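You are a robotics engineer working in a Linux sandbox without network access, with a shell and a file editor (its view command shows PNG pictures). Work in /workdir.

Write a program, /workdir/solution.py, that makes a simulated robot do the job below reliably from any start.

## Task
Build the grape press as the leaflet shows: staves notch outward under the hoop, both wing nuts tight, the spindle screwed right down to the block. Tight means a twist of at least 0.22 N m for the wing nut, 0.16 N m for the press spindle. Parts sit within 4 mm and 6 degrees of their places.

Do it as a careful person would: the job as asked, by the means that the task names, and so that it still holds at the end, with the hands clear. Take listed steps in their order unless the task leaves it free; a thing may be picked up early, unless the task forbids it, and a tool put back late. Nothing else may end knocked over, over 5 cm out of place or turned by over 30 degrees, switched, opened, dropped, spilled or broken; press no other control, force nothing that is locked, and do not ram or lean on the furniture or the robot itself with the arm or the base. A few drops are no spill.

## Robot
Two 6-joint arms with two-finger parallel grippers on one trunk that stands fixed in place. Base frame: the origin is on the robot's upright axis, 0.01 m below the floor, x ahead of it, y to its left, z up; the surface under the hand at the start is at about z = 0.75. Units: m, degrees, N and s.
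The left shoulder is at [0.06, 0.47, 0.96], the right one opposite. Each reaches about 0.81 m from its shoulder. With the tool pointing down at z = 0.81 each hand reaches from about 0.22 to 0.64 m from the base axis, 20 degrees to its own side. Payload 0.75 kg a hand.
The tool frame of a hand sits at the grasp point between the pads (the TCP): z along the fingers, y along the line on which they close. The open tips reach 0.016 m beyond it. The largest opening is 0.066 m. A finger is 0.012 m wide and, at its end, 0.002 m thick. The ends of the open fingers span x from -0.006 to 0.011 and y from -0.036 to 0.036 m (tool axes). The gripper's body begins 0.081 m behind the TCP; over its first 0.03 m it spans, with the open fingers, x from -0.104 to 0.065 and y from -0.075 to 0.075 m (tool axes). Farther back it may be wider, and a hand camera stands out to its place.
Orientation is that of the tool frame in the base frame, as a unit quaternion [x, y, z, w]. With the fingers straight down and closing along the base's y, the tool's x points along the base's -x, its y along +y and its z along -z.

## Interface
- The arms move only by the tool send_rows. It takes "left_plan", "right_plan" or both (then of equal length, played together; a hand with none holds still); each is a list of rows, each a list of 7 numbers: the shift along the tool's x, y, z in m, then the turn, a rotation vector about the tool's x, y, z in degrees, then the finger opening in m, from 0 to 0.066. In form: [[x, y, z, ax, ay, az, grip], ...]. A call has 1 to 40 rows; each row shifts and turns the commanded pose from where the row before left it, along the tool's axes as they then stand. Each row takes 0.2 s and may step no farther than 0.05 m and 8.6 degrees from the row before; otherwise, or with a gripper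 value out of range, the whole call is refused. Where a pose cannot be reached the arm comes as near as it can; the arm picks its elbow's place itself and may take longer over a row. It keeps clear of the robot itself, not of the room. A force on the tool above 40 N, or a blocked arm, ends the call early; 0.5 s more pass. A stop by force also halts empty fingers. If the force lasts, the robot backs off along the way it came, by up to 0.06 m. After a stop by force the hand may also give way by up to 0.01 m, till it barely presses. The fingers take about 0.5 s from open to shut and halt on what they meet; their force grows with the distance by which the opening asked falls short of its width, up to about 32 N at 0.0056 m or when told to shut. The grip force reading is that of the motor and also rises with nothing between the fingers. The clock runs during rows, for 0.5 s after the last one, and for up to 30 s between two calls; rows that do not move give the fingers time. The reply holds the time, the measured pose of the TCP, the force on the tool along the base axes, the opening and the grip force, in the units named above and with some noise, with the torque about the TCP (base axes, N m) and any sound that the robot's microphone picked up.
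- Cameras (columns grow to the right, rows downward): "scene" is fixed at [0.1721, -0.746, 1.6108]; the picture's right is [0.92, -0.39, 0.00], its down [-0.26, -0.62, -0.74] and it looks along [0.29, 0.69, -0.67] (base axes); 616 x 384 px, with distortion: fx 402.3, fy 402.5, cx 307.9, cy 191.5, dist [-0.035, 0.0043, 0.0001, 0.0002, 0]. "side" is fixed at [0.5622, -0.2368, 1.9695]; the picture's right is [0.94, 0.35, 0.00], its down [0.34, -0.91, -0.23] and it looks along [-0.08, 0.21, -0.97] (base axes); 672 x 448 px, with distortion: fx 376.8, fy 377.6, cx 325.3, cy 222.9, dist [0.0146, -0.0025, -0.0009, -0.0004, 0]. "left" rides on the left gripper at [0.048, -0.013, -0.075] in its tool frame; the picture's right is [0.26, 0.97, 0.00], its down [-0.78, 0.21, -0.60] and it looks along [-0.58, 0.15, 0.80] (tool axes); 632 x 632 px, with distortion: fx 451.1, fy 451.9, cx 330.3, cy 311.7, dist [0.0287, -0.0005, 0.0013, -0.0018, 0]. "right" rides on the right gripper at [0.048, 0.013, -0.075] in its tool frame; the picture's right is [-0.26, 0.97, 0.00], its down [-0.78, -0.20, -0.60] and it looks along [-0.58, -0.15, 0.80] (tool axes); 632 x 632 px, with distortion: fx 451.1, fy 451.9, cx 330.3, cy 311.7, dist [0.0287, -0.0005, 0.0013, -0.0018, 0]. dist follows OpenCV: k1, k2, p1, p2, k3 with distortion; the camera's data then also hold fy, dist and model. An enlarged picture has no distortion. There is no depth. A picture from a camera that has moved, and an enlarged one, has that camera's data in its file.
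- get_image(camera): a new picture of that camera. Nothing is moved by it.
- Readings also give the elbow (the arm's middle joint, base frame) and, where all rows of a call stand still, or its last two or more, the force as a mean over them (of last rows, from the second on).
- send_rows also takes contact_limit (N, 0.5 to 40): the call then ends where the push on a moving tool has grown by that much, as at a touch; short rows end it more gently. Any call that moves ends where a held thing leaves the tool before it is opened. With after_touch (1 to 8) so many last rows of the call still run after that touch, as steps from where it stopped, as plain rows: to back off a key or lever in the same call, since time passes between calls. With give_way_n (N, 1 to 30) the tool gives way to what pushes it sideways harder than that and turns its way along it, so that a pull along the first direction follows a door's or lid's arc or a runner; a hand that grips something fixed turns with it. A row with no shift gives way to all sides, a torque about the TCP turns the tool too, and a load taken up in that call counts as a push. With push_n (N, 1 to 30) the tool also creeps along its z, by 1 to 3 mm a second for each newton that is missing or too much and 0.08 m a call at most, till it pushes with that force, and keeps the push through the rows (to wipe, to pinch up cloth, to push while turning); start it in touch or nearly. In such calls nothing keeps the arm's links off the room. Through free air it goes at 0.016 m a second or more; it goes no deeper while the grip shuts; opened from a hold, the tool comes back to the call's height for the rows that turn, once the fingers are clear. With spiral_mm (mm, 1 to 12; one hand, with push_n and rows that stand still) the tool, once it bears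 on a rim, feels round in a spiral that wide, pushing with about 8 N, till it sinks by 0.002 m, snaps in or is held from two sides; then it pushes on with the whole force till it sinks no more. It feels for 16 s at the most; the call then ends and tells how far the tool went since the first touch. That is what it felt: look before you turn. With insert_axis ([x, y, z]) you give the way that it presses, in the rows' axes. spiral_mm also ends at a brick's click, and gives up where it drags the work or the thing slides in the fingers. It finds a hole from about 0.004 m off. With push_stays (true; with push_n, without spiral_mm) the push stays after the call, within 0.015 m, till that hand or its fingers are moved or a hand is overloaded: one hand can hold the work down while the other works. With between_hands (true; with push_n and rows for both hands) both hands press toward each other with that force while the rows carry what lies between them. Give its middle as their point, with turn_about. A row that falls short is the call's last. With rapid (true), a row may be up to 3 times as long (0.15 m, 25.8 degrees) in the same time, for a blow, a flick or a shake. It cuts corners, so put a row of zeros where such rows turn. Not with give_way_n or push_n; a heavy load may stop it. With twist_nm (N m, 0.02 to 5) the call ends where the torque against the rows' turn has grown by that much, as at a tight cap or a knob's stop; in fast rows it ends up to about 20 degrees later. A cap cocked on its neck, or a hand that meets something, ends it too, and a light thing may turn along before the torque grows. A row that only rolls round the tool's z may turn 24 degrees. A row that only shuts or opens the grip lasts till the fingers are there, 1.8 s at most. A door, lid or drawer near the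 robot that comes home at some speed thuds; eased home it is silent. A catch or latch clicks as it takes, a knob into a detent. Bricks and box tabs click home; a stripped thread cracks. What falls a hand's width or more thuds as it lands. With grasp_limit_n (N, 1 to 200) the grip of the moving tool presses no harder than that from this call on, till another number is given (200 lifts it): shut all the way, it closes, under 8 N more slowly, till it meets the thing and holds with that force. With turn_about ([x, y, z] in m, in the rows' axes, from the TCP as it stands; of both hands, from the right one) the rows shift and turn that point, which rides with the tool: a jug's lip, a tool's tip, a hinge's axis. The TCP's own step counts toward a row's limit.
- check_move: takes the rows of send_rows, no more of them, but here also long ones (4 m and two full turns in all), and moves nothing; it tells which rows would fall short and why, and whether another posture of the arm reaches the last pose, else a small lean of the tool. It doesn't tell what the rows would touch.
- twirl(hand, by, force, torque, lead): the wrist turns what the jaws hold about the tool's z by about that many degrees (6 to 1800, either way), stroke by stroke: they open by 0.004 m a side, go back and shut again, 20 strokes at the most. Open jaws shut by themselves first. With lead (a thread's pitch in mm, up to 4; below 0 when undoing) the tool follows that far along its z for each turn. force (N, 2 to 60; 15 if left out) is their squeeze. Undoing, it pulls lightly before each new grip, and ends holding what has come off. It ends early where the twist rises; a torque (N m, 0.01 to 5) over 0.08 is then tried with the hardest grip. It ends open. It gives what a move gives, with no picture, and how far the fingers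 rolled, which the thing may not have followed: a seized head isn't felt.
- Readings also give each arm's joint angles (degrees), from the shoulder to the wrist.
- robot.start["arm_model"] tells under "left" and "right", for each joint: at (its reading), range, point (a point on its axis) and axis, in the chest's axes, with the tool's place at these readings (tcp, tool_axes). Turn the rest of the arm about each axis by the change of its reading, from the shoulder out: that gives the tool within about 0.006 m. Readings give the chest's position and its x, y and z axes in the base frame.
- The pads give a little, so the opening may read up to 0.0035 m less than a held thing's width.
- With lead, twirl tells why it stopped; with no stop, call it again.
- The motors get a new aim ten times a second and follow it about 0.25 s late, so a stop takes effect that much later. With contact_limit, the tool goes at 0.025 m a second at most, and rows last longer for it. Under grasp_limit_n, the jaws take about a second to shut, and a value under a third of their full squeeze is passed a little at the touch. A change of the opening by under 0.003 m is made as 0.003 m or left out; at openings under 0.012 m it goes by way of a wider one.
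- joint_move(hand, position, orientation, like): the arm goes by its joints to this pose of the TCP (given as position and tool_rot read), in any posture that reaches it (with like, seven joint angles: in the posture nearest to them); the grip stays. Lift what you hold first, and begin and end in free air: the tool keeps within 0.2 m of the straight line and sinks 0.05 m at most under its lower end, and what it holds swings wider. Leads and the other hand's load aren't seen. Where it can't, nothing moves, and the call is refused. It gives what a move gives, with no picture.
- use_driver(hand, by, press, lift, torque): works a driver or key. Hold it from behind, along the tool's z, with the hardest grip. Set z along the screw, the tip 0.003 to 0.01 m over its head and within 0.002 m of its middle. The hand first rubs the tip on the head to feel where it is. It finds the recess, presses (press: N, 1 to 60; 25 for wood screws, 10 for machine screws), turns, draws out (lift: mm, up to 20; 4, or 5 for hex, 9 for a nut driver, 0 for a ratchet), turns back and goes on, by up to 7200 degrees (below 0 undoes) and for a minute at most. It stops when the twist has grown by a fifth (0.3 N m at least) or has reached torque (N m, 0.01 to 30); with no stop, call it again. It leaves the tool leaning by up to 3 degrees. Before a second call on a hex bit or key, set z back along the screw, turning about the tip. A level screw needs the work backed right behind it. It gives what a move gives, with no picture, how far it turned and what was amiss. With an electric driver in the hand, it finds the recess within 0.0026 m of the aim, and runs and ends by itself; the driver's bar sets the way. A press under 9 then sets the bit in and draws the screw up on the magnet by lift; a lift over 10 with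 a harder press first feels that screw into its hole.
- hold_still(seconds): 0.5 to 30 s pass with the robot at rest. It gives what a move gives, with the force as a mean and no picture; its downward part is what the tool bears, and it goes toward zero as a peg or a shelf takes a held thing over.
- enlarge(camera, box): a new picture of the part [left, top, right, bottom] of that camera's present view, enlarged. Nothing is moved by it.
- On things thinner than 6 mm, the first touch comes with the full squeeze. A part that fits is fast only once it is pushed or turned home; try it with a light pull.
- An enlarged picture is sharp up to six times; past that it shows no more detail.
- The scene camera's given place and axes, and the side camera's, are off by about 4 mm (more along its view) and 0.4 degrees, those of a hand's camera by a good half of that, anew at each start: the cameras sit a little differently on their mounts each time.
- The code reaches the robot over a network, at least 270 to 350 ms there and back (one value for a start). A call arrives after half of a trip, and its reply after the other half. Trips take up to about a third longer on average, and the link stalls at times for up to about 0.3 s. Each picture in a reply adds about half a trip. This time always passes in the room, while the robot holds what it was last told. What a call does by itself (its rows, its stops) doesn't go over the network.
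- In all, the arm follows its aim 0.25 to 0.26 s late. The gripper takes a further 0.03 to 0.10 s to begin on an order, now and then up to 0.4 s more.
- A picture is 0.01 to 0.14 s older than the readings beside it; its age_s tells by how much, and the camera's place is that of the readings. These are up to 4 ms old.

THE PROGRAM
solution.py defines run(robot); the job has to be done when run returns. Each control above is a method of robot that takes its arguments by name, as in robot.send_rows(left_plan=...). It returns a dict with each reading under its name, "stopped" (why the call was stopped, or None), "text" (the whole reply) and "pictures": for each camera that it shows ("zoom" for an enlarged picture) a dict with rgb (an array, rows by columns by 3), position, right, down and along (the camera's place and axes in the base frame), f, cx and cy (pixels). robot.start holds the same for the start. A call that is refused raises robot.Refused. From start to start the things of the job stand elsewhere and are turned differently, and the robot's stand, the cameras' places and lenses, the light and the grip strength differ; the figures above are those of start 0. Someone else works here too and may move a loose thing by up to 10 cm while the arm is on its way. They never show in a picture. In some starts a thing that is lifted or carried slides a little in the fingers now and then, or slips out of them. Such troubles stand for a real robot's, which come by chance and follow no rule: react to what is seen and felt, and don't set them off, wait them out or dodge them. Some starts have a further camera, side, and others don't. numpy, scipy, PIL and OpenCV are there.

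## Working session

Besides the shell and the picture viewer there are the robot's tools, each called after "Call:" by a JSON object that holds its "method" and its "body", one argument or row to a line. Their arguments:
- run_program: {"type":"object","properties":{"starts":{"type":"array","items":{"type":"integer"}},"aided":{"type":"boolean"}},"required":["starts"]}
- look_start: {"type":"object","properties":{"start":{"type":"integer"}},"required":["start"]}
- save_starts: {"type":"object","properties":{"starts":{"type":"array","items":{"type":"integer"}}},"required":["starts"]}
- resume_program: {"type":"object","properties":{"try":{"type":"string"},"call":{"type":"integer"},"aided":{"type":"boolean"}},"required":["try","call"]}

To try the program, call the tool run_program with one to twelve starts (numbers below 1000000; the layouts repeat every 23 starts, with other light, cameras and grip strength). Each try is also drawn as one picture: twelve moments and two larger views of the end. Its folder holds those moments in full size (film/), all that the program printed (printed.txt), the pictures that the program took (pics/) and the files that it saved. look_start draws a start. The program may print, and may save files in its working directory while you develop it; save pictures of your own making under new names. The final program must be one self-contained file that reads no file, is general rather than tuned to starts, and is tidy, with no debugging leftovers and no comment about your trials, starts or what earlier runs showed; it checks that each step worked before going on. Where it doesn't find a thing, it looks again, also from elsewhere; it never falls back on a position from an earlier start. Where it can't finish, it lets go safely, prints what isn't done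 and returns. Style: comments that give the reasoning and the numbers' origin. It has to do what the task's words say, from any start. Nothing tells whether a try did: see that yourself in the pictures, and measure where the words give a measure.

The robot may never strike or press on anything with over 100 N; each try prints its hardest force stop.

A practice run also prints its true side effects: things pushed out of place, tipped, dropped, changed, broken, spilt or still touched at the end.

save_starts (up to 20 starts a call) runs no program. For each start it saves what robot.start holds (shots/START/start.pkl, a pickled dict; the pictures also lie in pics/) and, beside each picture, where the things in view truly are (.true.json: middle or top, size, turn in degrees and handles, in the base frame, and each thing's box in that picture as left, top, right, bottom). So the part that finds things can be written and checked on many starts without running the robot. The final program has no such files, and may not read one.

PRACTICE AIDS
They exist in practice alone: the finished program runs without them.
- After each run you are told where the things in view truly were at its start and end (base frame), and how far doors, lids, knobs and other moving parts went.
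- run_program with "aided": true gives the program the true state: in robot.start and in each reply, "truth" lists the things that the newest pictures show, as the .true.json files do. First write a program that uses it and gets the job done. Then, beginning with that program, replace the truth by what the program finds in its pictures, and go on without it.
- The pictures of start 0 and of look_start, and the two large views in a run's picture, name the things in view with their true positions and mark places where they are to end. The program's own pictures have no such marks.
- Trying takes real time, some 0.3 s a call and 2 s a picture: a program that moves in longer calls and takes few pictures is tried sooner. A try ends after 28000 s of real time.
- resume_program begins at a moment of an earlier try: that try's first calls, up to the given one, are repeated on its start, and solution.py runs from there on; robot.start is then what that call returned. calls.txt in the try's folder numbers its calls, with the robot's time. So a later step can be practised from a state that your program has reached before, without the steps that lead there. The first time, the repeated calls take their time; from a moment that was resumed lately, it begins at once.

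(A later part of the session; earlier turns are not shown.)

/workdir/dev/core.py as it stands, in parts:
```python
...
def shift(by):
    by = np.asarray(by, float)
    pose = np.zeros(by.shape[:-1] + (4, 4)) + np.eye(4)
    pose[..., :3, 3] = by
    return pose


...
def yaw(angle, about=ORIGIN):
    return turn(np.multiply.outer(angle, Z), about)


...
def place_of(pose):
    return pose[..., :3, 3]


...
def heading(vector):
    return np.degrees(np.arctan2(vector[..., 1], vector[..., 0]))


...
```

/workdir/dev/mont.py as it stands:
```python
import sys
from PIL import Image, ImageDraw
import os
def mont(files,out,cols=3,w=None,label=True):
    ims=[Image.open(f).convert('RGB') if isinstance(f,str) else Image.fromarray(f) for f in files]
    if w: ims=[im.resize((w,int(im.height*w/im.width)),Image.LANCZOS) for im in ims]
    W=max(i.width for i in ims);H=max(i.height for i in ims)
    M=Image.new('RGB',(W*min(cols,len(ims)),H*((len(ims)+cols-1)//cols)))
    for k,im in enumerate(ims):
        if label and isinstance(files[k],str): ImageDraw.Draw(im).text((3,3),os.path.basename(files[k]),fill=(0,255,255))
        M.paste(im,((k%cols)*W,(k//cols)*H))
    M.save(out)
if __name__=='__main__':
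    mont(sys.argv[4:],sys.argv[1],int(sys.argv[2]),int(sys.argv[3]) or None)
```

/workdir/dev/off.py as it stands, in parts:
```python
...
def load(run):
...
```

Call:
{"method": "save_starts", "body": {
  "starts": [43,66,89,112,135,158,181,204,40,41,42,44,45,65,67,68,88,90,91,111]
}}

```text
shots/43: start.pkl, pics/000_scene.true.json, pics/000_right.true.json, pics/000_left.true.json, pics/000_side.true.json
shots/66: start.pkl, pics/000_scene.true.json, pics/000_right.true.json, pics/000_left.true.json, pics/000_side.true.json
shots/89: start.pkl, pics/000_scene.true.json, pics/000_right.true.json, pics/000_left.true.json, pics/000_side.true.json
shots/112: start.pkl, pics/000_scene.true.json, pics/000_right.true.json, pics/000_left.true.json, pics/000_side.true.json
shots/135: start.pkl, pics/000_scene.true.json, pics/000_right.true.json, pics/000_left.true.json, pics/000_side.true.json
shots/158: start.pkl, pics/000_scene.true.json, pics/000_right.true.json, pics/000_left.true.json, pics/000_side.true.json
shots/181: start.pkl, pics/000_scene.true.json, pics/000_right.true.json, pics/000_left.true.json, pics/000_side.true.json
shots/204: start.pkl, pics/000_scene.true.json, pics/000_right.true.json, pics/000_left.true.json, pics/000_side.true.json
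shots/40: start.pkl, pics/000_scene.true.json, pics/000_right.true.json, pics/000_left.true.json, pics/000_side.true.json
shots/41: start.pkl, pics/000_scene.true.json, pics/000_right.true.json, pics/000_left.true.json, pics/000_side.true.json
shots/42: start.pkl, pics/000_scene.true.json, pics/000_right.true.json, pics/000_left.true.json, pics/000_side.true.json
shots/44: start.pkl, pics/000_scene.true.json, pics/000_right.true.json, pics/000_left.true.json, pics/000_side.true.json
shots/45: start.pkl, pics/000_scene.true.json, pics/000_right.true.json, pics/000_left.true.json, pics/000_side.true.json
shots/65: start.pkl, pics/000_scene.true.json, pics/000_right.true.json, pics/000_left.true.json, pics/000_side.true.json
shots/67: start.pkl, pics/000_scene.true.json, pics/000_right.true.json, pics/000_left.true.json, pics/000_side.true.json
shots/68: start.pkl, pics/000_scene.true.json, pics/000_right.true.json, pics/000_left.true.json, pics/000_side.true.json
shots/88: start.pkl, pics/000_scene.true.json, pics/000_right.true.json, pics/000_left.true.json, pics/000_side.true.json
shots/90: start.pkl, pics/000_scene.true.json, pics/000_right.true.json, pics/000_left.true.json, pics/000_side.true.json
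shots/91: start.pkl, pics/000_scene.true.json, pics/000_right.true.json, pics/000_left.true.json, pics/000_side.true.json
shots/111: start.pkl, pics/000_scene.true.json, pics/000_right.true.json, pics/000_left.true.json, pics/000_side.true.json
```

```bash
cd /workdir; cat > dev/stands.py <<'E'
from off import *
L=pickle.load(open('layouts.pkl','rb'));N=('iron hoop','pressing plate','pressing block','press beam');out={}
for d in glob.glob('/workdir/shots/*'):
    n=int(d.split('/')[-1]);T={}
    for f in glob.glob(d+'/pics/*.true.json'):
        j=json.load(open(f))
        for t in (j if isinstance(j,list) else j['things']): T[t['name']]=np.array(t['centre'])*1000
    l=L[n%23];A=np.array([[t['centre'] for t in l['things'] if t['name']==k][0] for k in N])*1000;B=np.array([T[k] for k in N])
    a,b=[(M-M.mean(0))@[1,1j,0] for M in(A,B)];M=shift(B.mean(0))@yaw(np.degrees(np.angle((b*a.conj()).sum())))@shift(-A.mean(0));out[n]=M
pickle.dump(out,open('stands.pkl','wb'))
for k in range(23): print(k,' | '.join('%d: %.0f %.0f %.0f'%(n,*place_of(out[n]@L[k]['press'])[:2],heading((out[n]@L[k]['press'])[:3,0])) for n in sorted(out) if n%23==k))
E
dev/py stands.py
```

```text
0 0: 509 56 -3 | 23: 556 3 -3 | 207: 509 56 -3
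1 1: 528 -29 1 | 24: 528 -30 1 | 2048: 528 -30 1
2 2: 548 -132 -6 | 25: 522 72 -6
3 3: 485 -96 -4 | 26: 471 -295 -4 | 500000: 485 -96 -4
4 4: 487 -7 -4 | 27: 487 -7 -4
5 5: 489 99 6 | 28: 489 99 6 | 999999: 489 99 6
6 6: 531 3 -7 | 29: 531 3 -7 | 512: 531 3 -7 | 1501: 531 3 -7
7 7: 535 8 -0 | 30: 585 -42 -1
8 8: 515 -91 1 | 31: 515 -91 1 | 100: 515 -91 1
9 9: 507 -9 4 | 32: 507 -9 4
10 10: 505 34 -5 | 33: 505 34 -5 | 400003: 505 34 -5
11 11: 565 -28 4 | 34: 565 -28 4 | 333: 565 -28 4 | 1000: 565 -28 4 | 900001: 565 -28 4
12 12: 527 -104 -1 | 35: 527 -105 -1 | 5003: 527 -105 -1
13 13: 495 -27 4 | 36: 495 -27 4
14 14: 515 -50 -4 | 37: 515 -50 -4 | 77777: 515 -50 -4 | 250001: 515 -50 -4
15 15: 562 -32 -2 | 38: 562 -32 -2
16 16: 487 -66 0 | 39: 487 -66 0
17 17: 535 35 -5 | 40: 535 35 -5 | 9999: 535 35 -5 | 12345: 535 35 -5 | 654321: 535 35 -5
18 18: 551 -140 5 | 41: 541 -41 5 | 777: 541 -41 5
19 19: 556 -60 4 | 42: 556 -60 4 | 65: 556 -60 4 | 88: 556 -60 4 | 111: 556 -60 4 | 100000: 556 -60 4
20 20: 622 -21 7 | 43: 579 -77 7 | 66: 622 -21 7 | 89: 622 -21 7 | 112: 622 -21 7 | 135: 578 -77 7 | 158: 622 -21 7 | 181: 622 -21 7 | 204: 622 -21 7
21 21: 516 -29 2 | 44: 517 -79 2 | 67: 518 -129 2 | 90: 518 -129 2 | 50000: 517 -79 2
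22 22: 511 -4 -5 | 45: 511 -4 -5 | 68: 511 -3 -5 | 91: 511 -4 -5
```

Call:
{"method": "save_starts", "body": {
  "starts": [46,47,48,49,50,51,52,53,54,55,56,57,58,59,60,61,62,63,64,69]
}}

```text
shots/46: start.pkl, pics/000_scene.true.json, pics/000_right.true.json, pics/000_left.true.json, pics/000_side.true.json
shots/47: start.pkl, pics/000_scene.true.json, pics/000_right.true.json, pics/000_left.true.json, pics/000_side.true.json
shots/48: start.pkl, pics/000_scene.true.json, pics/000_right.true.json, pics/000_left.true.json, pics/000_side.true.json
shots/49: start.pkl, pics/000_scene.true.json, pics/000_right.true.json, pics/000_left.true.json, pics/000_side.true.json
shots/50: start.pkl, pics/000_scene.true.json, pics/000_right.true.json, pics/000_left.true.json, pics/000_side.true.json
shots/51: start.pkl, pics/000_scene.true.json, pics/000_right.true.json, pics/000_left.true.json, pics/000_side.true.json
shots/52: start.pkl, pics/000_scene.true.json, pics/000_right.true.json, pics/000_left.true.json, pics/000_side.true.json
shots/53: start.pkl, pics/000_scene.true.json, pics/000_right.true.json, pics/000_left.true.json, pics/000_side.true.json
shots/54: start.pkl, pics/000_scene.true.json, pics/000_right.true.json, pics/000_left.true.json, pics/000_side.true.json
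shots/55: start.pkl, pics/000_scene.true.json, pics/000_right.true.json, pics/000_left.true.json, pics/000_side.true.json
shots/56: start.pkl, pics/000_scene.true.json, pics/000_right.true.json, pics/000_left.true.json, pics/000_side.true.json
shots/57: start.pkl, pics/000_scene.true.json, pics/000_right.true.json, pics/000_left.true.json, pics/000_side.true.json
shots/58: start.pkl, pics/000_scene.true.json, pics/000_right.true.json, pics/000_left.true.json, pics/000_side.true.json
shots/59: start.pkl, pics/000_scene.true.json, pics/000_right.true.json, pics/000_left.true.json, pics/000_side.true.json
shots/60: start.pkl, pics/000_scene.true.json, pics/000_right.true.json, pics/000_left.true.json, pics/000_side.true.json
shots/61: start.pkl, pics/000_scene.true.json, pics/000_right.true.json, pics/000_left.true.json, pics/000_side.true.json
shots/62: start.pkl, pics/000_scene.true.json, pics/000_right.true.json, pics/000_left.true.json, pics/000_side.true.json
shots/63: start.pkl, pics/000_scene.true.json, pics/000_right.true.json, pics/000_left.true.json, pics/000_side.true.json
shots/64: start.pkl, pics/000_scene.true.json, pics/000_right.true.json, pics/000_left.true.json, pics/000_side.true.json
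shots/69: start.pkl, pics/000_scene.true.json, pics/000_right.true.json, pics/000_left.true.json, pics/000_side.true.json
```

Call:
{"method": "save_starts", "body": {
  "starts": [70,71,72,73,74,76,77,78,79,81,82,84,85,87,92,94,95,99,118,141]
}}

```text
shots/70: start.pkl, pics/000_scene.true.json, pics/000_right.true.json, pics/000_left.true.json, pics/000_side.true.json
shots/71: start.pkl, pics/000_scene.true.json, pics/000_right.true.json, pics/000_left.true.json, pics/000_side.true.json
shots/72: start.pkl, pics/000_scene.true.json, pics/000_right.true.json, pics/000_left.true.json, pics/000_side.true.json
shots/73: start.pkl, pics/000_scene.true.json, pics/000_right.true.json, pics/000_left.true.json, pics/000_side.true.json
shots/74: start.pkl, pics/000_scene.true.json, pics/000_right.true.json, pics/000_left.true.json, pics/000_side.true.json
shots/76: start.pkl, pics/000_scene.true.json, pics/000_right.true.json, pics/000_left.true.json, pics/000_side.true.json
shots/77: start.pkl, pics/000_scene.true.json, pics/000_right.true.json, pics/000_left.true.json, pics/000_side.true.json
shots/78: start.pkl, pics/000_scene.true.json, pics/000_right.true.json, pics/000_left.true.json, pics/000_side.true.json
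shots/79: start.pkl, pics/000_scene.true.json, pics/000_right.true.json, pics/000_left.true.json, pics/000_side.true.json
shots/81: start.pkl, pics/000_scene.true.json, pics/000_right.true.json, pics/000_left.true.json, pics/000_side.true.json
shots/82: start.pkl, pics/000_scene.true.json, pics/000_right.true.json, pics/000_left.true.json, pics/000_side.true.json
shots/84: start.pkl, pics/000_scene.true.json, pics/000_right.true.json, pics/000_left.true.json, pics/000_side.true.json
shots/85: start.pkl, pics/000_scene.true.json, pics/000_right.true.json, pics/000_left.true.json, pics/000_side.true.json
shots/87: start.pkl, pics/000_scene.true.json, pics/000_right.true.json, pics/000_left.true.json, pics/000_side.true.json
shots/92: start.pkl, pics/000_scene.true.json, pics/000_right.true.json, pics/000_left.true.json, pics/000_side.true.json
shots/94: start.pkl, pics/000_scene.true.json, pics/000_right.true.json, pics/000_left.true.json, pics/000_side.true.json
shots/95: start.pkl, pics/000_scene.true.json, pics/000_right.true.json, pics/000_left.true.json, pics/000_side.true.json
shots/99: start.pkl, pics/000_scene.true.json, pics/000_right.true.json, pics/000_left.true.json, pics/000_side.true.json
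shots/118: start.pkl, pics/000_scene.true.json, pics/000_right.true.json, pics/000_left.true.json, pics/000_side.true.json
shots/141: start.pkl, pics/000_scene.true.json, pics/000_right.true.json, pics/000_left.true.json, pics/000_side.true.json
```

```bash
cd /workdir; cat >> dev/stands.py <<'E'
U={}
for n in sorted(out):
    P=out[n]@L[n%23]['press'];k=next((k for k in U if k%23==n%23 and norm(place_of(out[k]@L[k%23]['press'])-place_of(P))<8),n);U.setdefault(k,[]).append(n)
print('UNIQ',' | '.join('%d x%d: %.0f %.0f'%(k,len(v),*place_of(out[k]@L[k%23]['press'])[:2]) for k,v in sorted(U.items(),key=lambda kv:kv[0]%23) if sum(j%23==k%23 for j in U)>1));print('UNIQ',*U)
print('UNIQ no side:',[n for n in out if not os.path.exists(f'/workdir/shots/{n}/pics/000_side.png')])
E
dev/py stands.py | grep UNIQ
```

```text
UNIQ 0 x4: 509 56 | 23 x2: 556 3 | 1 x3: 528 -29 | 24 x2: 528 -30 | 2 x3: 548 -132 | 25 x1: 522 72 | 71 x1: 548 -132 | 3 x2: 485 -96 | 26 x4: 471 -295 | 72 x2: 478 -196 | 4 x3: 487 -7 | 73 x1: 487 -7 | 5 x3: 489 99 | 28 x2: 489 99 | 6 x4: 531 3 | 52 x1: 531 3 | 7 x3: 535 8 | 30 x2: 585 -42 | 9 x2: 507 -9 | 32 x2: 507 -9 | 10 x3: 505 34 | 56 x2: 505 34 | 11 x5: 565 -28 | 34 x1: 565 -28 | 12 x2: 527 -104 | 35 x2: 527 -105 | 5003 x1: 527 -105 | 13 x2: 495 -27 | 36 x1: 495 -27 | 82 x1: 549 -73 | 14 x3: 515 -50 | 37 x2: 515 -50 | 15 x2: 562 -32 | 61 x2: 562 -32 | 16 x3: 487 -66 | 39 x1: 487 -66 | 17 x4: 535 35 | 40 x2: 535 35 | 18 x3: 551 -140 | 41 x2: 541 -41 | 19 x4: 556 -60 | 42 x2: 556 -60 | 20 x5: 622 -21 | 43 x2: 579 -77 | 89 x2: 622 -21 | 21 x1: 516 -29 | 44 x2: 517 -79 | 67 x2: 518 -129 | 22 x3: 511 -4 | 68 x1: 511 -3
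UNIQ 0 1 2 3 4 5 6 7 8 9 10 11 12 13 14 15 16 17 18 19 20 21 22 23 24 25 26 28 30 32 34 35 36 37 39 40 41 42 43 44 52 56 61 67 68 71 72 73 82 89 5003
UNIQ no side: []
```

```bash
cd /workdir; ls; ls dev; wc -l src/*; cat src/p1_shapes.py
```

```text
dev
pics
runs
shots
solution.py
src
start0
b.sh
base0.py
build.py
core.py
ed.py
findtest.py
g0.py
hull.npz
kin.py
layouts.pkl
mont.py
off.py
plantest.py
pv.py
py
stands.pkl
stands.py
sum.sh
t1.py
t2.py
td.sh
tools.py
tr.sh
v0.py
x1.py
x2.py
x3.py
   348 src/p1_shapes.py
   282 src/p2_vision.py
   309 src/p3_arm.py
   285 src/p4_plan.py
   237 src/p5_find.py
   236 src/p6_job.py
   153 src/p7_screw.py
   112 src/p8_run.py
  1962 total
"""Build the grape press with two soft, roughly calibrated arms.

The plan follows the leaflet: plate, eight staves, hoop, block, beam, wing nuts, spindle.

* Every thing has a mesh, and is found by laying the mesh's outline on the edges in pictures.
* The press base is screwed down, so it serves as the calibration target: pictures of it tell
  how far each arm and camera truly is from its readings.
* Grasps are chosen so that both ends of a carry are in reach and clear of everything else.
  Where no such grasp exists, the part is set down on a free spot and taken anew.
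* The press stands too far off for an upright tool, so threads are turned by swinging the
  leaning hand round the thread's axis, stroke by stroke.

Lengths are in mm and angles in degrees; only calls to the robot use metres. A pose is a 4 x 4
matrix. The sizes of the parts come from fitting these meshes to close pictures of them.
"""
import functools
import itertools
from collections import namedtuple

import cv2
import numpy as np
from numpy.linalg import inv, norm
from scipy.spatial.transform import Rotation

X, Y, Z = np.eye(3)
ORIGIN = np.zeros(3)


class Trouble(Exception):
    """A step did not work; the text says which."""


class Lost(Trouble):
    """A thing is not where it was, or has slipped out of the fingers."""

    def __init__(self, thing):
        super().__init__(f'the {thing.kind.name} keeps getting lost')
        self.thing = thing


# ---------------------------------------------------------------------------------------------
# Poses. All helpers also take stacks of vectors or poses.
# ---------------------------------------------------------------------------------------------

def shift(by):
    by = np.asarray(by, float)
    pose = np.zeros(by.shape[:-1] + (4, 4)) + np.eye(4)
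    pose[..., :3, 3] = by
    return pose


def turn(by, about=ORIGIN):
    """The pose that turns by a rotation vector about a point."""
    by = np.asarray(by, float)
    rot = Rotation.from_rotvec(by.reshape(-1, 3), degrees=True).as_matrix().reshape(by.shape + (3,))
    pose = shift(about - rot @ about)
    pose[..., :3, :3] = rot
    return pose


def yaw(angle, about=ORIGIN):
    return turn(np.multiply.outer(angle, Z), about)


def twist(six):
    """The pose for three shifts and a rotation vector."""
    return shift(six[..., :3]) @ turn(six[..., 3:])


def untwist(pose):
    rot = Rotation.from_matrix(pose[..., :3, :3]).as_rotvec(degrees=True)
    return np.concatenate([pose[..., :3, 3], rot], -1)


def above(pose, height):
    return shift(height * Z) @ pose


def place_of(pose):
    return pose[..., :3, 3]


def apply(pose, points):
    points = np.asarray(points)
    offset = place_of(pose) if points.ndim == 1 else place_of(pose)[..., None, :]
    return points @ np.swapaxes(pose[..., :3, :3], -1, -2) + offset


def heading(vector):
    return np.degrees(np.arctan2(vector[..., 1], vector[..., 0]))


def lean(pose):
    """The angle between a pose's z and the vertical."""
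    return np.degrees(np.arccos(np.clip(pose[..., 2, 2], -1, 1)))


def wrap(angle, period=360):
    return (angle + period / 2) % period - period / 2


# ---------------------------------------------------------------------------------------------
# Meshes (for seeing) and solids (for keeping clear)
# ---------------------------------------------------------------------------------------------

def lathe(profile, at=(0, 0), n=24):
    """A loft (a stack of rings of points) from (radius, height) pairs."""
    a = np.arange(n) * 2 * np.pi / n
    grow = 1 + (np.pi / n) ** 2 / 3  # gives the polygon the circle's mean radius
    return np.array([np.c_[at[0] + grow * r * np.cos(a), at[1] + grow * r * np.sin(a), np.full(n, z)]
                     for r, z in profile])


def prism(corners, z0, z1):
    corners = np.array(corners, float)
    middle = 0 * corners + corners.mean(0)
    return np.array([np.c_[ring, np.full(len(ring), z)]
                     for ring, z in ((middle, z0), (corners, z0), (corners, z1), (middle, z1))])


def slab(corners, half_width):
    """A prism along y, from corners in x and z."""
    return prism(corners, -half_width, half_width)[..., [0, 2, 1]] * [1, -1, 1]


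def cuboid(x0, x1, y0, y1, z0, z1):
    return prism([(x0, y0), (x1, y0), (x1, y1), (x0, y1)], z0, z1)


class Mesh:
    """Quads with their normals, and edges as (end, end, normal of one face, of the other)."""

    def __init__(self, lofts):
        quads, normals, edges = [], [], []
        for loft in lofts:
            beside = np.roll(loft, -1, 1)
            quad = np.stack([loft[:-1], beside[:-1], beside[1:], loft[1:]], 2)
            normal = np.cross(quad[:, :, 2] - quad[:, :, 0], quad[:, :, 3] - quad[:, :, 1])
            normal /= norm(normal, axis=2, keepdims=True) + 1e-12
            quads.append(quad.reshape(-1, 4, 3))
            normals.append(normal.reshape(-1, 3))
            edges.append(np.stack([loft[1:-1], beside[1:-1], normal[:-1], normal[1:]], 2))
            edges.append(np.stack([beside[:-1], beside[1:], normal, np.roll(normal, -1, 1)], 2))
        self.quads, self.normals = np.concatenate(quads), np.concatenate(normals)
        self.edges = np.concatenate([edge.reshape(-1, 4, 3) for edge in edges])
        self.sharp = (self.edges[:, 2] * self.edges[:, 3]).sum(1) < 0.72  # bent by more than 44 degrees
        self.corners = np.unique(self.quads.reshape(-1, 3).round(2), axis=0)
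        self.middle = (self.corners.min(0) + self.corners.max(0)) / 2
        self.radius = norm(self.corners - self.middle, axis=1).max()

    def dots(self, spacing):
        """Points all over the surface: of each cell of a grid, the outermost."""
        dots = []
        for a, b, c, d in self.quads:
            s = np.linspace(0, 1, int(2 * max(norm(b - a), norm(c - d)) / spacing) + 2)[:, None, None]
            t = np.linspace(0, 1, int(2 * max(norm(d - a), norm(c - b)) / spacing) + 2)[:, None]
            dots.append(((a + s * (b - a)) * (1 - t) + (d + s * (c - d)) * t).reshape(-1, 3))
        dots = np.concatenate(dots)
        dots = dots[np.argsort(-norm(dots - self.middle, axis=1))]
        return dots[np.unique(np.round(dots / spacing).astype(int), axis=0, return_index=True)[1]]


def box(x0, x1, y0, y1, z0, z1):
    return 'box', np.float32([x0, y0, z0]), np.float32([x1, y1, z1]), None


def tube(r0, r1, z0, z1, y=0):
    """A tube along z; with r0 = 0, a cylinder."""
    return 'tube', np.float32([r0 or -r1, z0]), np.float32([r1, z1]), y


def distance(solid, x, y, z):
    """How far points are from a solid; below 0 inside it."""
    form, low, high, axis_y = solid
    coords = (x, y, z) if form == 'box' else (np.sqrt(x * x + (y - axis_y) ** 2), z)
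    beyond = [np.maximum(a - c, c - b) for a, b, c in zip(low, high, coords)]
    return np.sqrt(sum(np.maximum(b, 0) ** 2 for b in beyond)) + np.minimum(np.max(beyond, 0), 0)


# ---------------------------------------------------------------------------------------------
# The things. Each has its origin under its middle when it stands as in the finished press.
# ---------------------------------------------------------------------------------------------

# Heights above the table, in the press; its x points away from the spout, the posts lie on y.
BOARD_TOP, POCKET_FLOOR, TRAY_TOP, COLLAR_TOP, STUD_TOP = 29.2, 36, 53.6, 165.3, 192.4
POST_Y, STAVE_RADIUS = 105, 54.8
# Heights in the parts.
PLATE_THICK, PLATE_HIGH, STAVE_STEP, STAVE_HIGH, BLOCK_HIGH = 11.8, 41, 81, 95, 85.2
BEAM_THICK, BOSS_TOP, KNOB_FOOT, KNOB_TOP = 16, 22, 70.8, 82.9
NUT_LEAD_IN, SPINDLE_LEAD_IN = 2, 26  # so far they slide on before the thread takes
RACK_HIGH, HOLDER_HIGH, LEAFLET_HIGH = 18, 28.4, 268


def base_mesh():
    lofts = [cuboid(-85, 85, -130, 130, 1, BOARD_TOP), cuboid(-104.7, -80, -11, 11, BOARD_TOP, POCKET_FLOOR),
             lathe([(0, BOARD_TOP), (82, BOARD_TOP), (82, 45.8), (77.5, 45.8), (77.5, POCKET_FLOOR),
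                    (67.9, POCKET_FLOOR), (67.9, TRAY_TOP), (62.1, TRAY_TOP), (62.1, POCKET_FLOOR),
                    (0, POCKET_FLOOR)], n=48)]
    # The pockets lie between a ring and an octagon, parted by wedges.
    corners = yaw(22.5 + 45 * np.arange(8))
    lofts.append(prism(apply(corners, 51.3 * X)[:, :2], POCKET_FLOOR, TRAY_TOP))
    wedge = prism([(50.4, -1.46), (61.9, -6.33), (61.9, 6.33), (50.4, 1.46)], POCKET_FLOOR, TRAY_TOP)
    lofts += [wedge @ corner[:3, :3].T for corner in corners]
    for side in (-1, 1):
        lofts.append(lathe([(0, BOARD_TOP), (13, BOARD_TOP), (13, 36), (8, 36), (8, 161.5), (11.1, 161.5),
                            (11.1, COLLAR_TOP), (4.75, COLLAR_TOP), (4.75, STUD_TOP - 1),
                            (3.85, STUD_TOP), (0, STUD_TOP)], (0, side * POST_Y)))
        lofts.append(cuboid(-104.7, -80, side * 12.5 - 1.5, side * 12.5 + 1.5, BOARD_TOP, 41))
    return Mesh(lofts)


def stave_mesh():
    """Flat towards -x; rounded and notched at the top towards +x, which is to face outward."""
    def section(apex, radius):
        arc = [(apex - radius + np.sqrt(radius ** 2 - y ** 2), y) for y in np.linspace(-17.1, 17.1, 9)]
        return [(-7, 17.1), (-7, -17.1)] + arc
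    return Mesh([np.concatenate([prism(section(7, 57), 1, STAVE_STEP)[:3],
                                 prism(section(1.15, 55), STAVE_STEP, STAVE_HIGH)[1:]])])


def hoop_mesh():
    wall = [(58.4, 0), (62.5, 0), (62.5, 14), (58.4, 14)]
    return Mesh([lathe(wall + wall[:2], n=48),
                 cuboid(62, 82.5, -3.9, 3.9, 0, 14), cuboid(-82.5, -62, -3.9, 3.9, 0, 14)])


def beam_mesh():
    boss = [(0, BEAM_THICK), (16, BEAM_THICK), (16, BOSS_TOP), (8.8, BOSS_TOP), (7.4, 20), (7.4, BEAM_THICK)]
    hole = [(5.7, BEAM_THICK + 0.05), (5.6, BEAM_THICK + 0.05), (5.6, 0)]
    return Mesh([cuboid(-18, 18, -125, 125, 0, BEAM_THICK), lathe(boss),
                 lathe(hole, (0, POST_Y)), lathe(hole, (0, -POST_Y))])


def nut_mesh():
    wing = slab([(8.7, 3.6), (19.9, 10.4), (20.5, 11.4), (20.6, 22.4), (13.8, 22.5), (7.5, 12.4)], 2.2)
    return Mesh([lathe([(5.1, 0), (10.5, 0), (9, 12.7), (5.1, 12.7), (5.1, 0)]), wing, wing * [-1, -1, 1]])


def spindle_mesh():
    knob = lathe([(0, 68), (26.7, KNOB_FOOT), (26.7, KNOB_TOP), (0, 85.6)], n=48)
    knob[..., :2] *= (1 - 0.068 * (1 - np.cos(np.arange(48) * np.pi / 4)))[:, None]  # six lobes
    ridges = [(r, z + dz) for z in np.arange(7.4, 60, 6) for r, dz in ((5.5, -2.3), (7, -0.8), (7, 0.8), (5.5, 2.3))]
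    return Mesh([knob, lathe([(0, 0), (5.5, 0), *ridges, (5.5, 59.1), (7, 60.6), (7, 69)], n=12)])


class Kind:
    """What things of one kind share.

    period: the turn about z after which it looks the same (0 for round things).
    tint: weights for the logarithms of red, green and blue that give about 1 more on it than on the table.
    pinches: where it can be taken; things without any are fixed.
    tips: the turns from upright that give the ways it can lie on the table.
    twins: the turns after which it looks nearly the same.
    """

    def __init__(self, name, mesh, solids, period=360, tint=None, pinches=(), tips=(ORIGIN,), twins=(), kg=0.04):
        self.name, self.mesh, self.solids, self.period = name, mesh, solids, period
        self.tint, self.pinches, self.kg = tint, pinches, kg
        self.dots = mesh.dots(8 if pinches else 20)
        self.few_dots = self.dots[::len(self.dots) // 40 + 1]
        self.twins = turn([ORIGIN, *twins], mesh.middle)
        self.rests = [shift(-apply(tip, mesh.corners)[:, 2].min() * Z) @ tip
                      for tip in turn(tips) @ shift(-mesh.middle[2] * Z)]


# The point between the fingertips, the line on which they close, the width there, how much less
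# firm it is (as a cost for planning), and how far the fingertips go past the point.
Pinch = namedtuple('Pinch', 'point line width cost bite', defaults=(0, 0))


def across(height, width, angles, cost=0):
    """Pinches across the z axis."""
    return [Pinch(height * Z, apply(yaw(angle), X), width, cost) for angle in angles]


PALE, OCHRE, RED, GREY = (-2, 2, 2), (0, 7, -7), (3, -3, 0), (-3, -0.5, 3)
BASE = Kind('press base', base_mesh(),
            [box(-85, 85, -130, 130, 0, BOARD_TOP), box(-105, -80, -14, 14, BOARD_TOP, 41),
             tube(0, 82, 0, 46), tube(0, 68, 0, TRAY_TOP)]
            + [tube(0, r, z0, z1, y) for y in (-POST_Y, POST_Y)
               for r, z0, z1 in ((8, 0, 162), (11, 161, COLLAR_TOP), (5, COLLAR_TOP, STUD_TOP))])
PLATE = Kind('pressing plate',
             Mesh([lathe([(0, 1.2), (45.3, 1.2), (45.3, PLATE_THICK), (12, PLATE_THICK), (12, 37.8),
                          (10.1, PLATE_HIGH), (0, PLATE_HIGH)], n=36)]),
             [tube(0, 45.3, 0, PLATE_THICK), tube(0, 12, 0, PLATE_HIGH)], 0, PALE,
             across(28, 24, range(0, 180, 15)))
STAVE = Kind('oak stave', stave_mesh(),
             [box(-7, 4.5, -17.1, 17.1, 0, STAVE_STEP), box(-7, 7, -10, 10, 0, STAVE_STEP),
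              box(-7, 0.5, -17.1, 17.1, 0, STAVE_HIGH)], 360, OCHRE,
             [Pinch((-0.4, y, 73), X, 13.6) for y in (-9, 0, 9)] + [Pinch((-3, y, 88.5), X, 8) for y in (-6, 0, 6)]
             + [Pinch((x, 0, z), Y, 34.2, cost) for x, z, cost in ((-1.5, 74, 0), (2, 75, 1), (-4.3, 89, 0))]
             # From corner to corner, for pockets that no arm faces; and lower down, for a stave that has fallen.
             + [Pinch((-1.3, 0, 71), apply(yaw(angle), Y), 36, 8, 7) for angle in (-19, 19)]
             + [Pinch((-1.5, y, z), line, width, 4) for z in (12, 45)
                for y, line, width in ((0, Y, 34.2), (-9, X, 13.6), (9, X, 13.6))],
             [ORIGIN, -90 * Y, 90 * Y, 90 * X, -90 * X], 180 * np.eye(3))
HOOP = Kind('iron hoop', hoop_mesh(),
            [tube(58.4, 62.5, 0, 14), box(62, 82.5, -3.9, 3.9, 0, 14), box(-82.5, -62, -3.9, 3.9, 0, 14)],
            180, GREY, [Pinch((x, 0, 7), Y, 7.8) for x in (-73, 73)]
            + [Pinch(60.45 * way + 7 * Z, way, 4.1) for way in apply(yaw(np.arange(0, 360, 7.5)), X)], kg=0.2)
BLOCK = Kind('pressing block',
             Mesh([lathe([(0, 0), (22.8, 0), (22.8, 80.2), (21.1, 83.2), (14.1, 83.2), (14.1, BLOCK_HIGH),
                          (0, BLOCK_HIGH)], n=32)]),
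             [tube(0, 22.8, 0, BLOCK_HIGH)], 0, OCHRE,
             across(68, 45.6, range(0, 180, 15)), [ORIGIN, 90 * X], [180 * X], 0.1)
BEAM = Kind('press beam', beam_mesh(),
            [box(-18, 18, -125, 125, 0, BEAM_THICK), tube(0, 16, 0, BOSS_TOP)], 180, RED,
            across(8, 36, [0]) + across(20.5, 32, range(15, 180, 15), 1), kg=0.3)
NUT = Kind('wing nut', nut_mesh(), [tube(0, 10, 0, 12.7), box(-20.6, 20.6, -2.2, 2.2, 8, 22.5)], 180, OCHRE,
           across(7, 19.4, [90]))
SPINDLE = Kind('press spindle', spindle_mesh(), [tube(0, 7, 0, 71), tube(0, 26.3, KNOB_FOOT, KNOB_TOP)], 60,
               GREY, across(77, 52.6, [0, 60, 120]) + across(58, 14, range(0, 180, 20)) + across(42, 14, range(0, 180, 20))
               + [Pinch(apply(yaw(angle), (17, 0, 77)), Z, 14) for angle in range(0, 360, 30)],
               [75 * X, ORIGIN], [15 * Z, 30 * Z, 45 * Z], 0.1)
RACK_BARS = (-65, -53), (-37, 37), (53, 65)
RACK = Kind('stave rack', Mesh([cuboid(*span, -125, 125, 1, RACK_HIGH) for span in RACK_BARS]),
            [box(*span, -125, 125, 0, RACK_HIGH) for span in RACK_BARS], 180, PALE)
HOLDER = Kind('spindle holder',
              Mesh([cuboid(-22, 22, -30, 30, 1, HOLDER_HIGH),
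                    lathe([(7.3, HOLDER_HIGH + 0.05), (7.2, HOLDER_HIGH + 0.05), (7.2, 1)])]),
              [tube(7.3, 22, 0, HOLDER_HIGH)] + [box(-22, 22, y, y + 22, 0, HOLDER_HIGH) for y in (-30, 8)],
              180, PALE)
LEAFLET = Kind('leaflet', Mesh([slab([(0, 0), (3, 0), (151, LEAFLET_HIGH), (148, LEAFLET_HIGH)], 211)]),
               [box(0.55 * z, 193, -211, 211, z, z + 27) for z in range(0, LEAFLET_HIGH, 27)])
# The robot's own platform, in the base frame, grown by the 13 mm that the cameras may misplace the table by.
STAND = Kind('platform', Mesh([cuboid(-220, 193, -613, 613, 700, 848)]), [box(-220, 193, -613, 613, 700, 848)])

# In the order of searching: what is easy to see comes first and then misleads no more.
STOCK = {RACK: 1, HOOP: 1, PLATE: 1, BEAM: 1, HOLDER: 1, BLOCK: 1, NUT: 2, SPINDLE: 1, STAVE: 8}


class Thing:
    def __init__(self, kind, pose, seat=None):
        self.kind, self.pose = kind, pose
        self.seat = seat  # its pose in the finished press, once it is there

    @property
    def loose(self):
        """How much less sure its height and lean are than those of a thing that rests flat."""
        return 1 if max(rest[2, :3] @ self.pose[2, :3] for rest in self.kind.rests) > np.cos(np.radians(3)) else 8

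    @property
    def body(self):
        return self.kind.mesh, self.pose

    @property
    def middle(self):
        return apply(self.pose, self.kind.mesh.middle)
```

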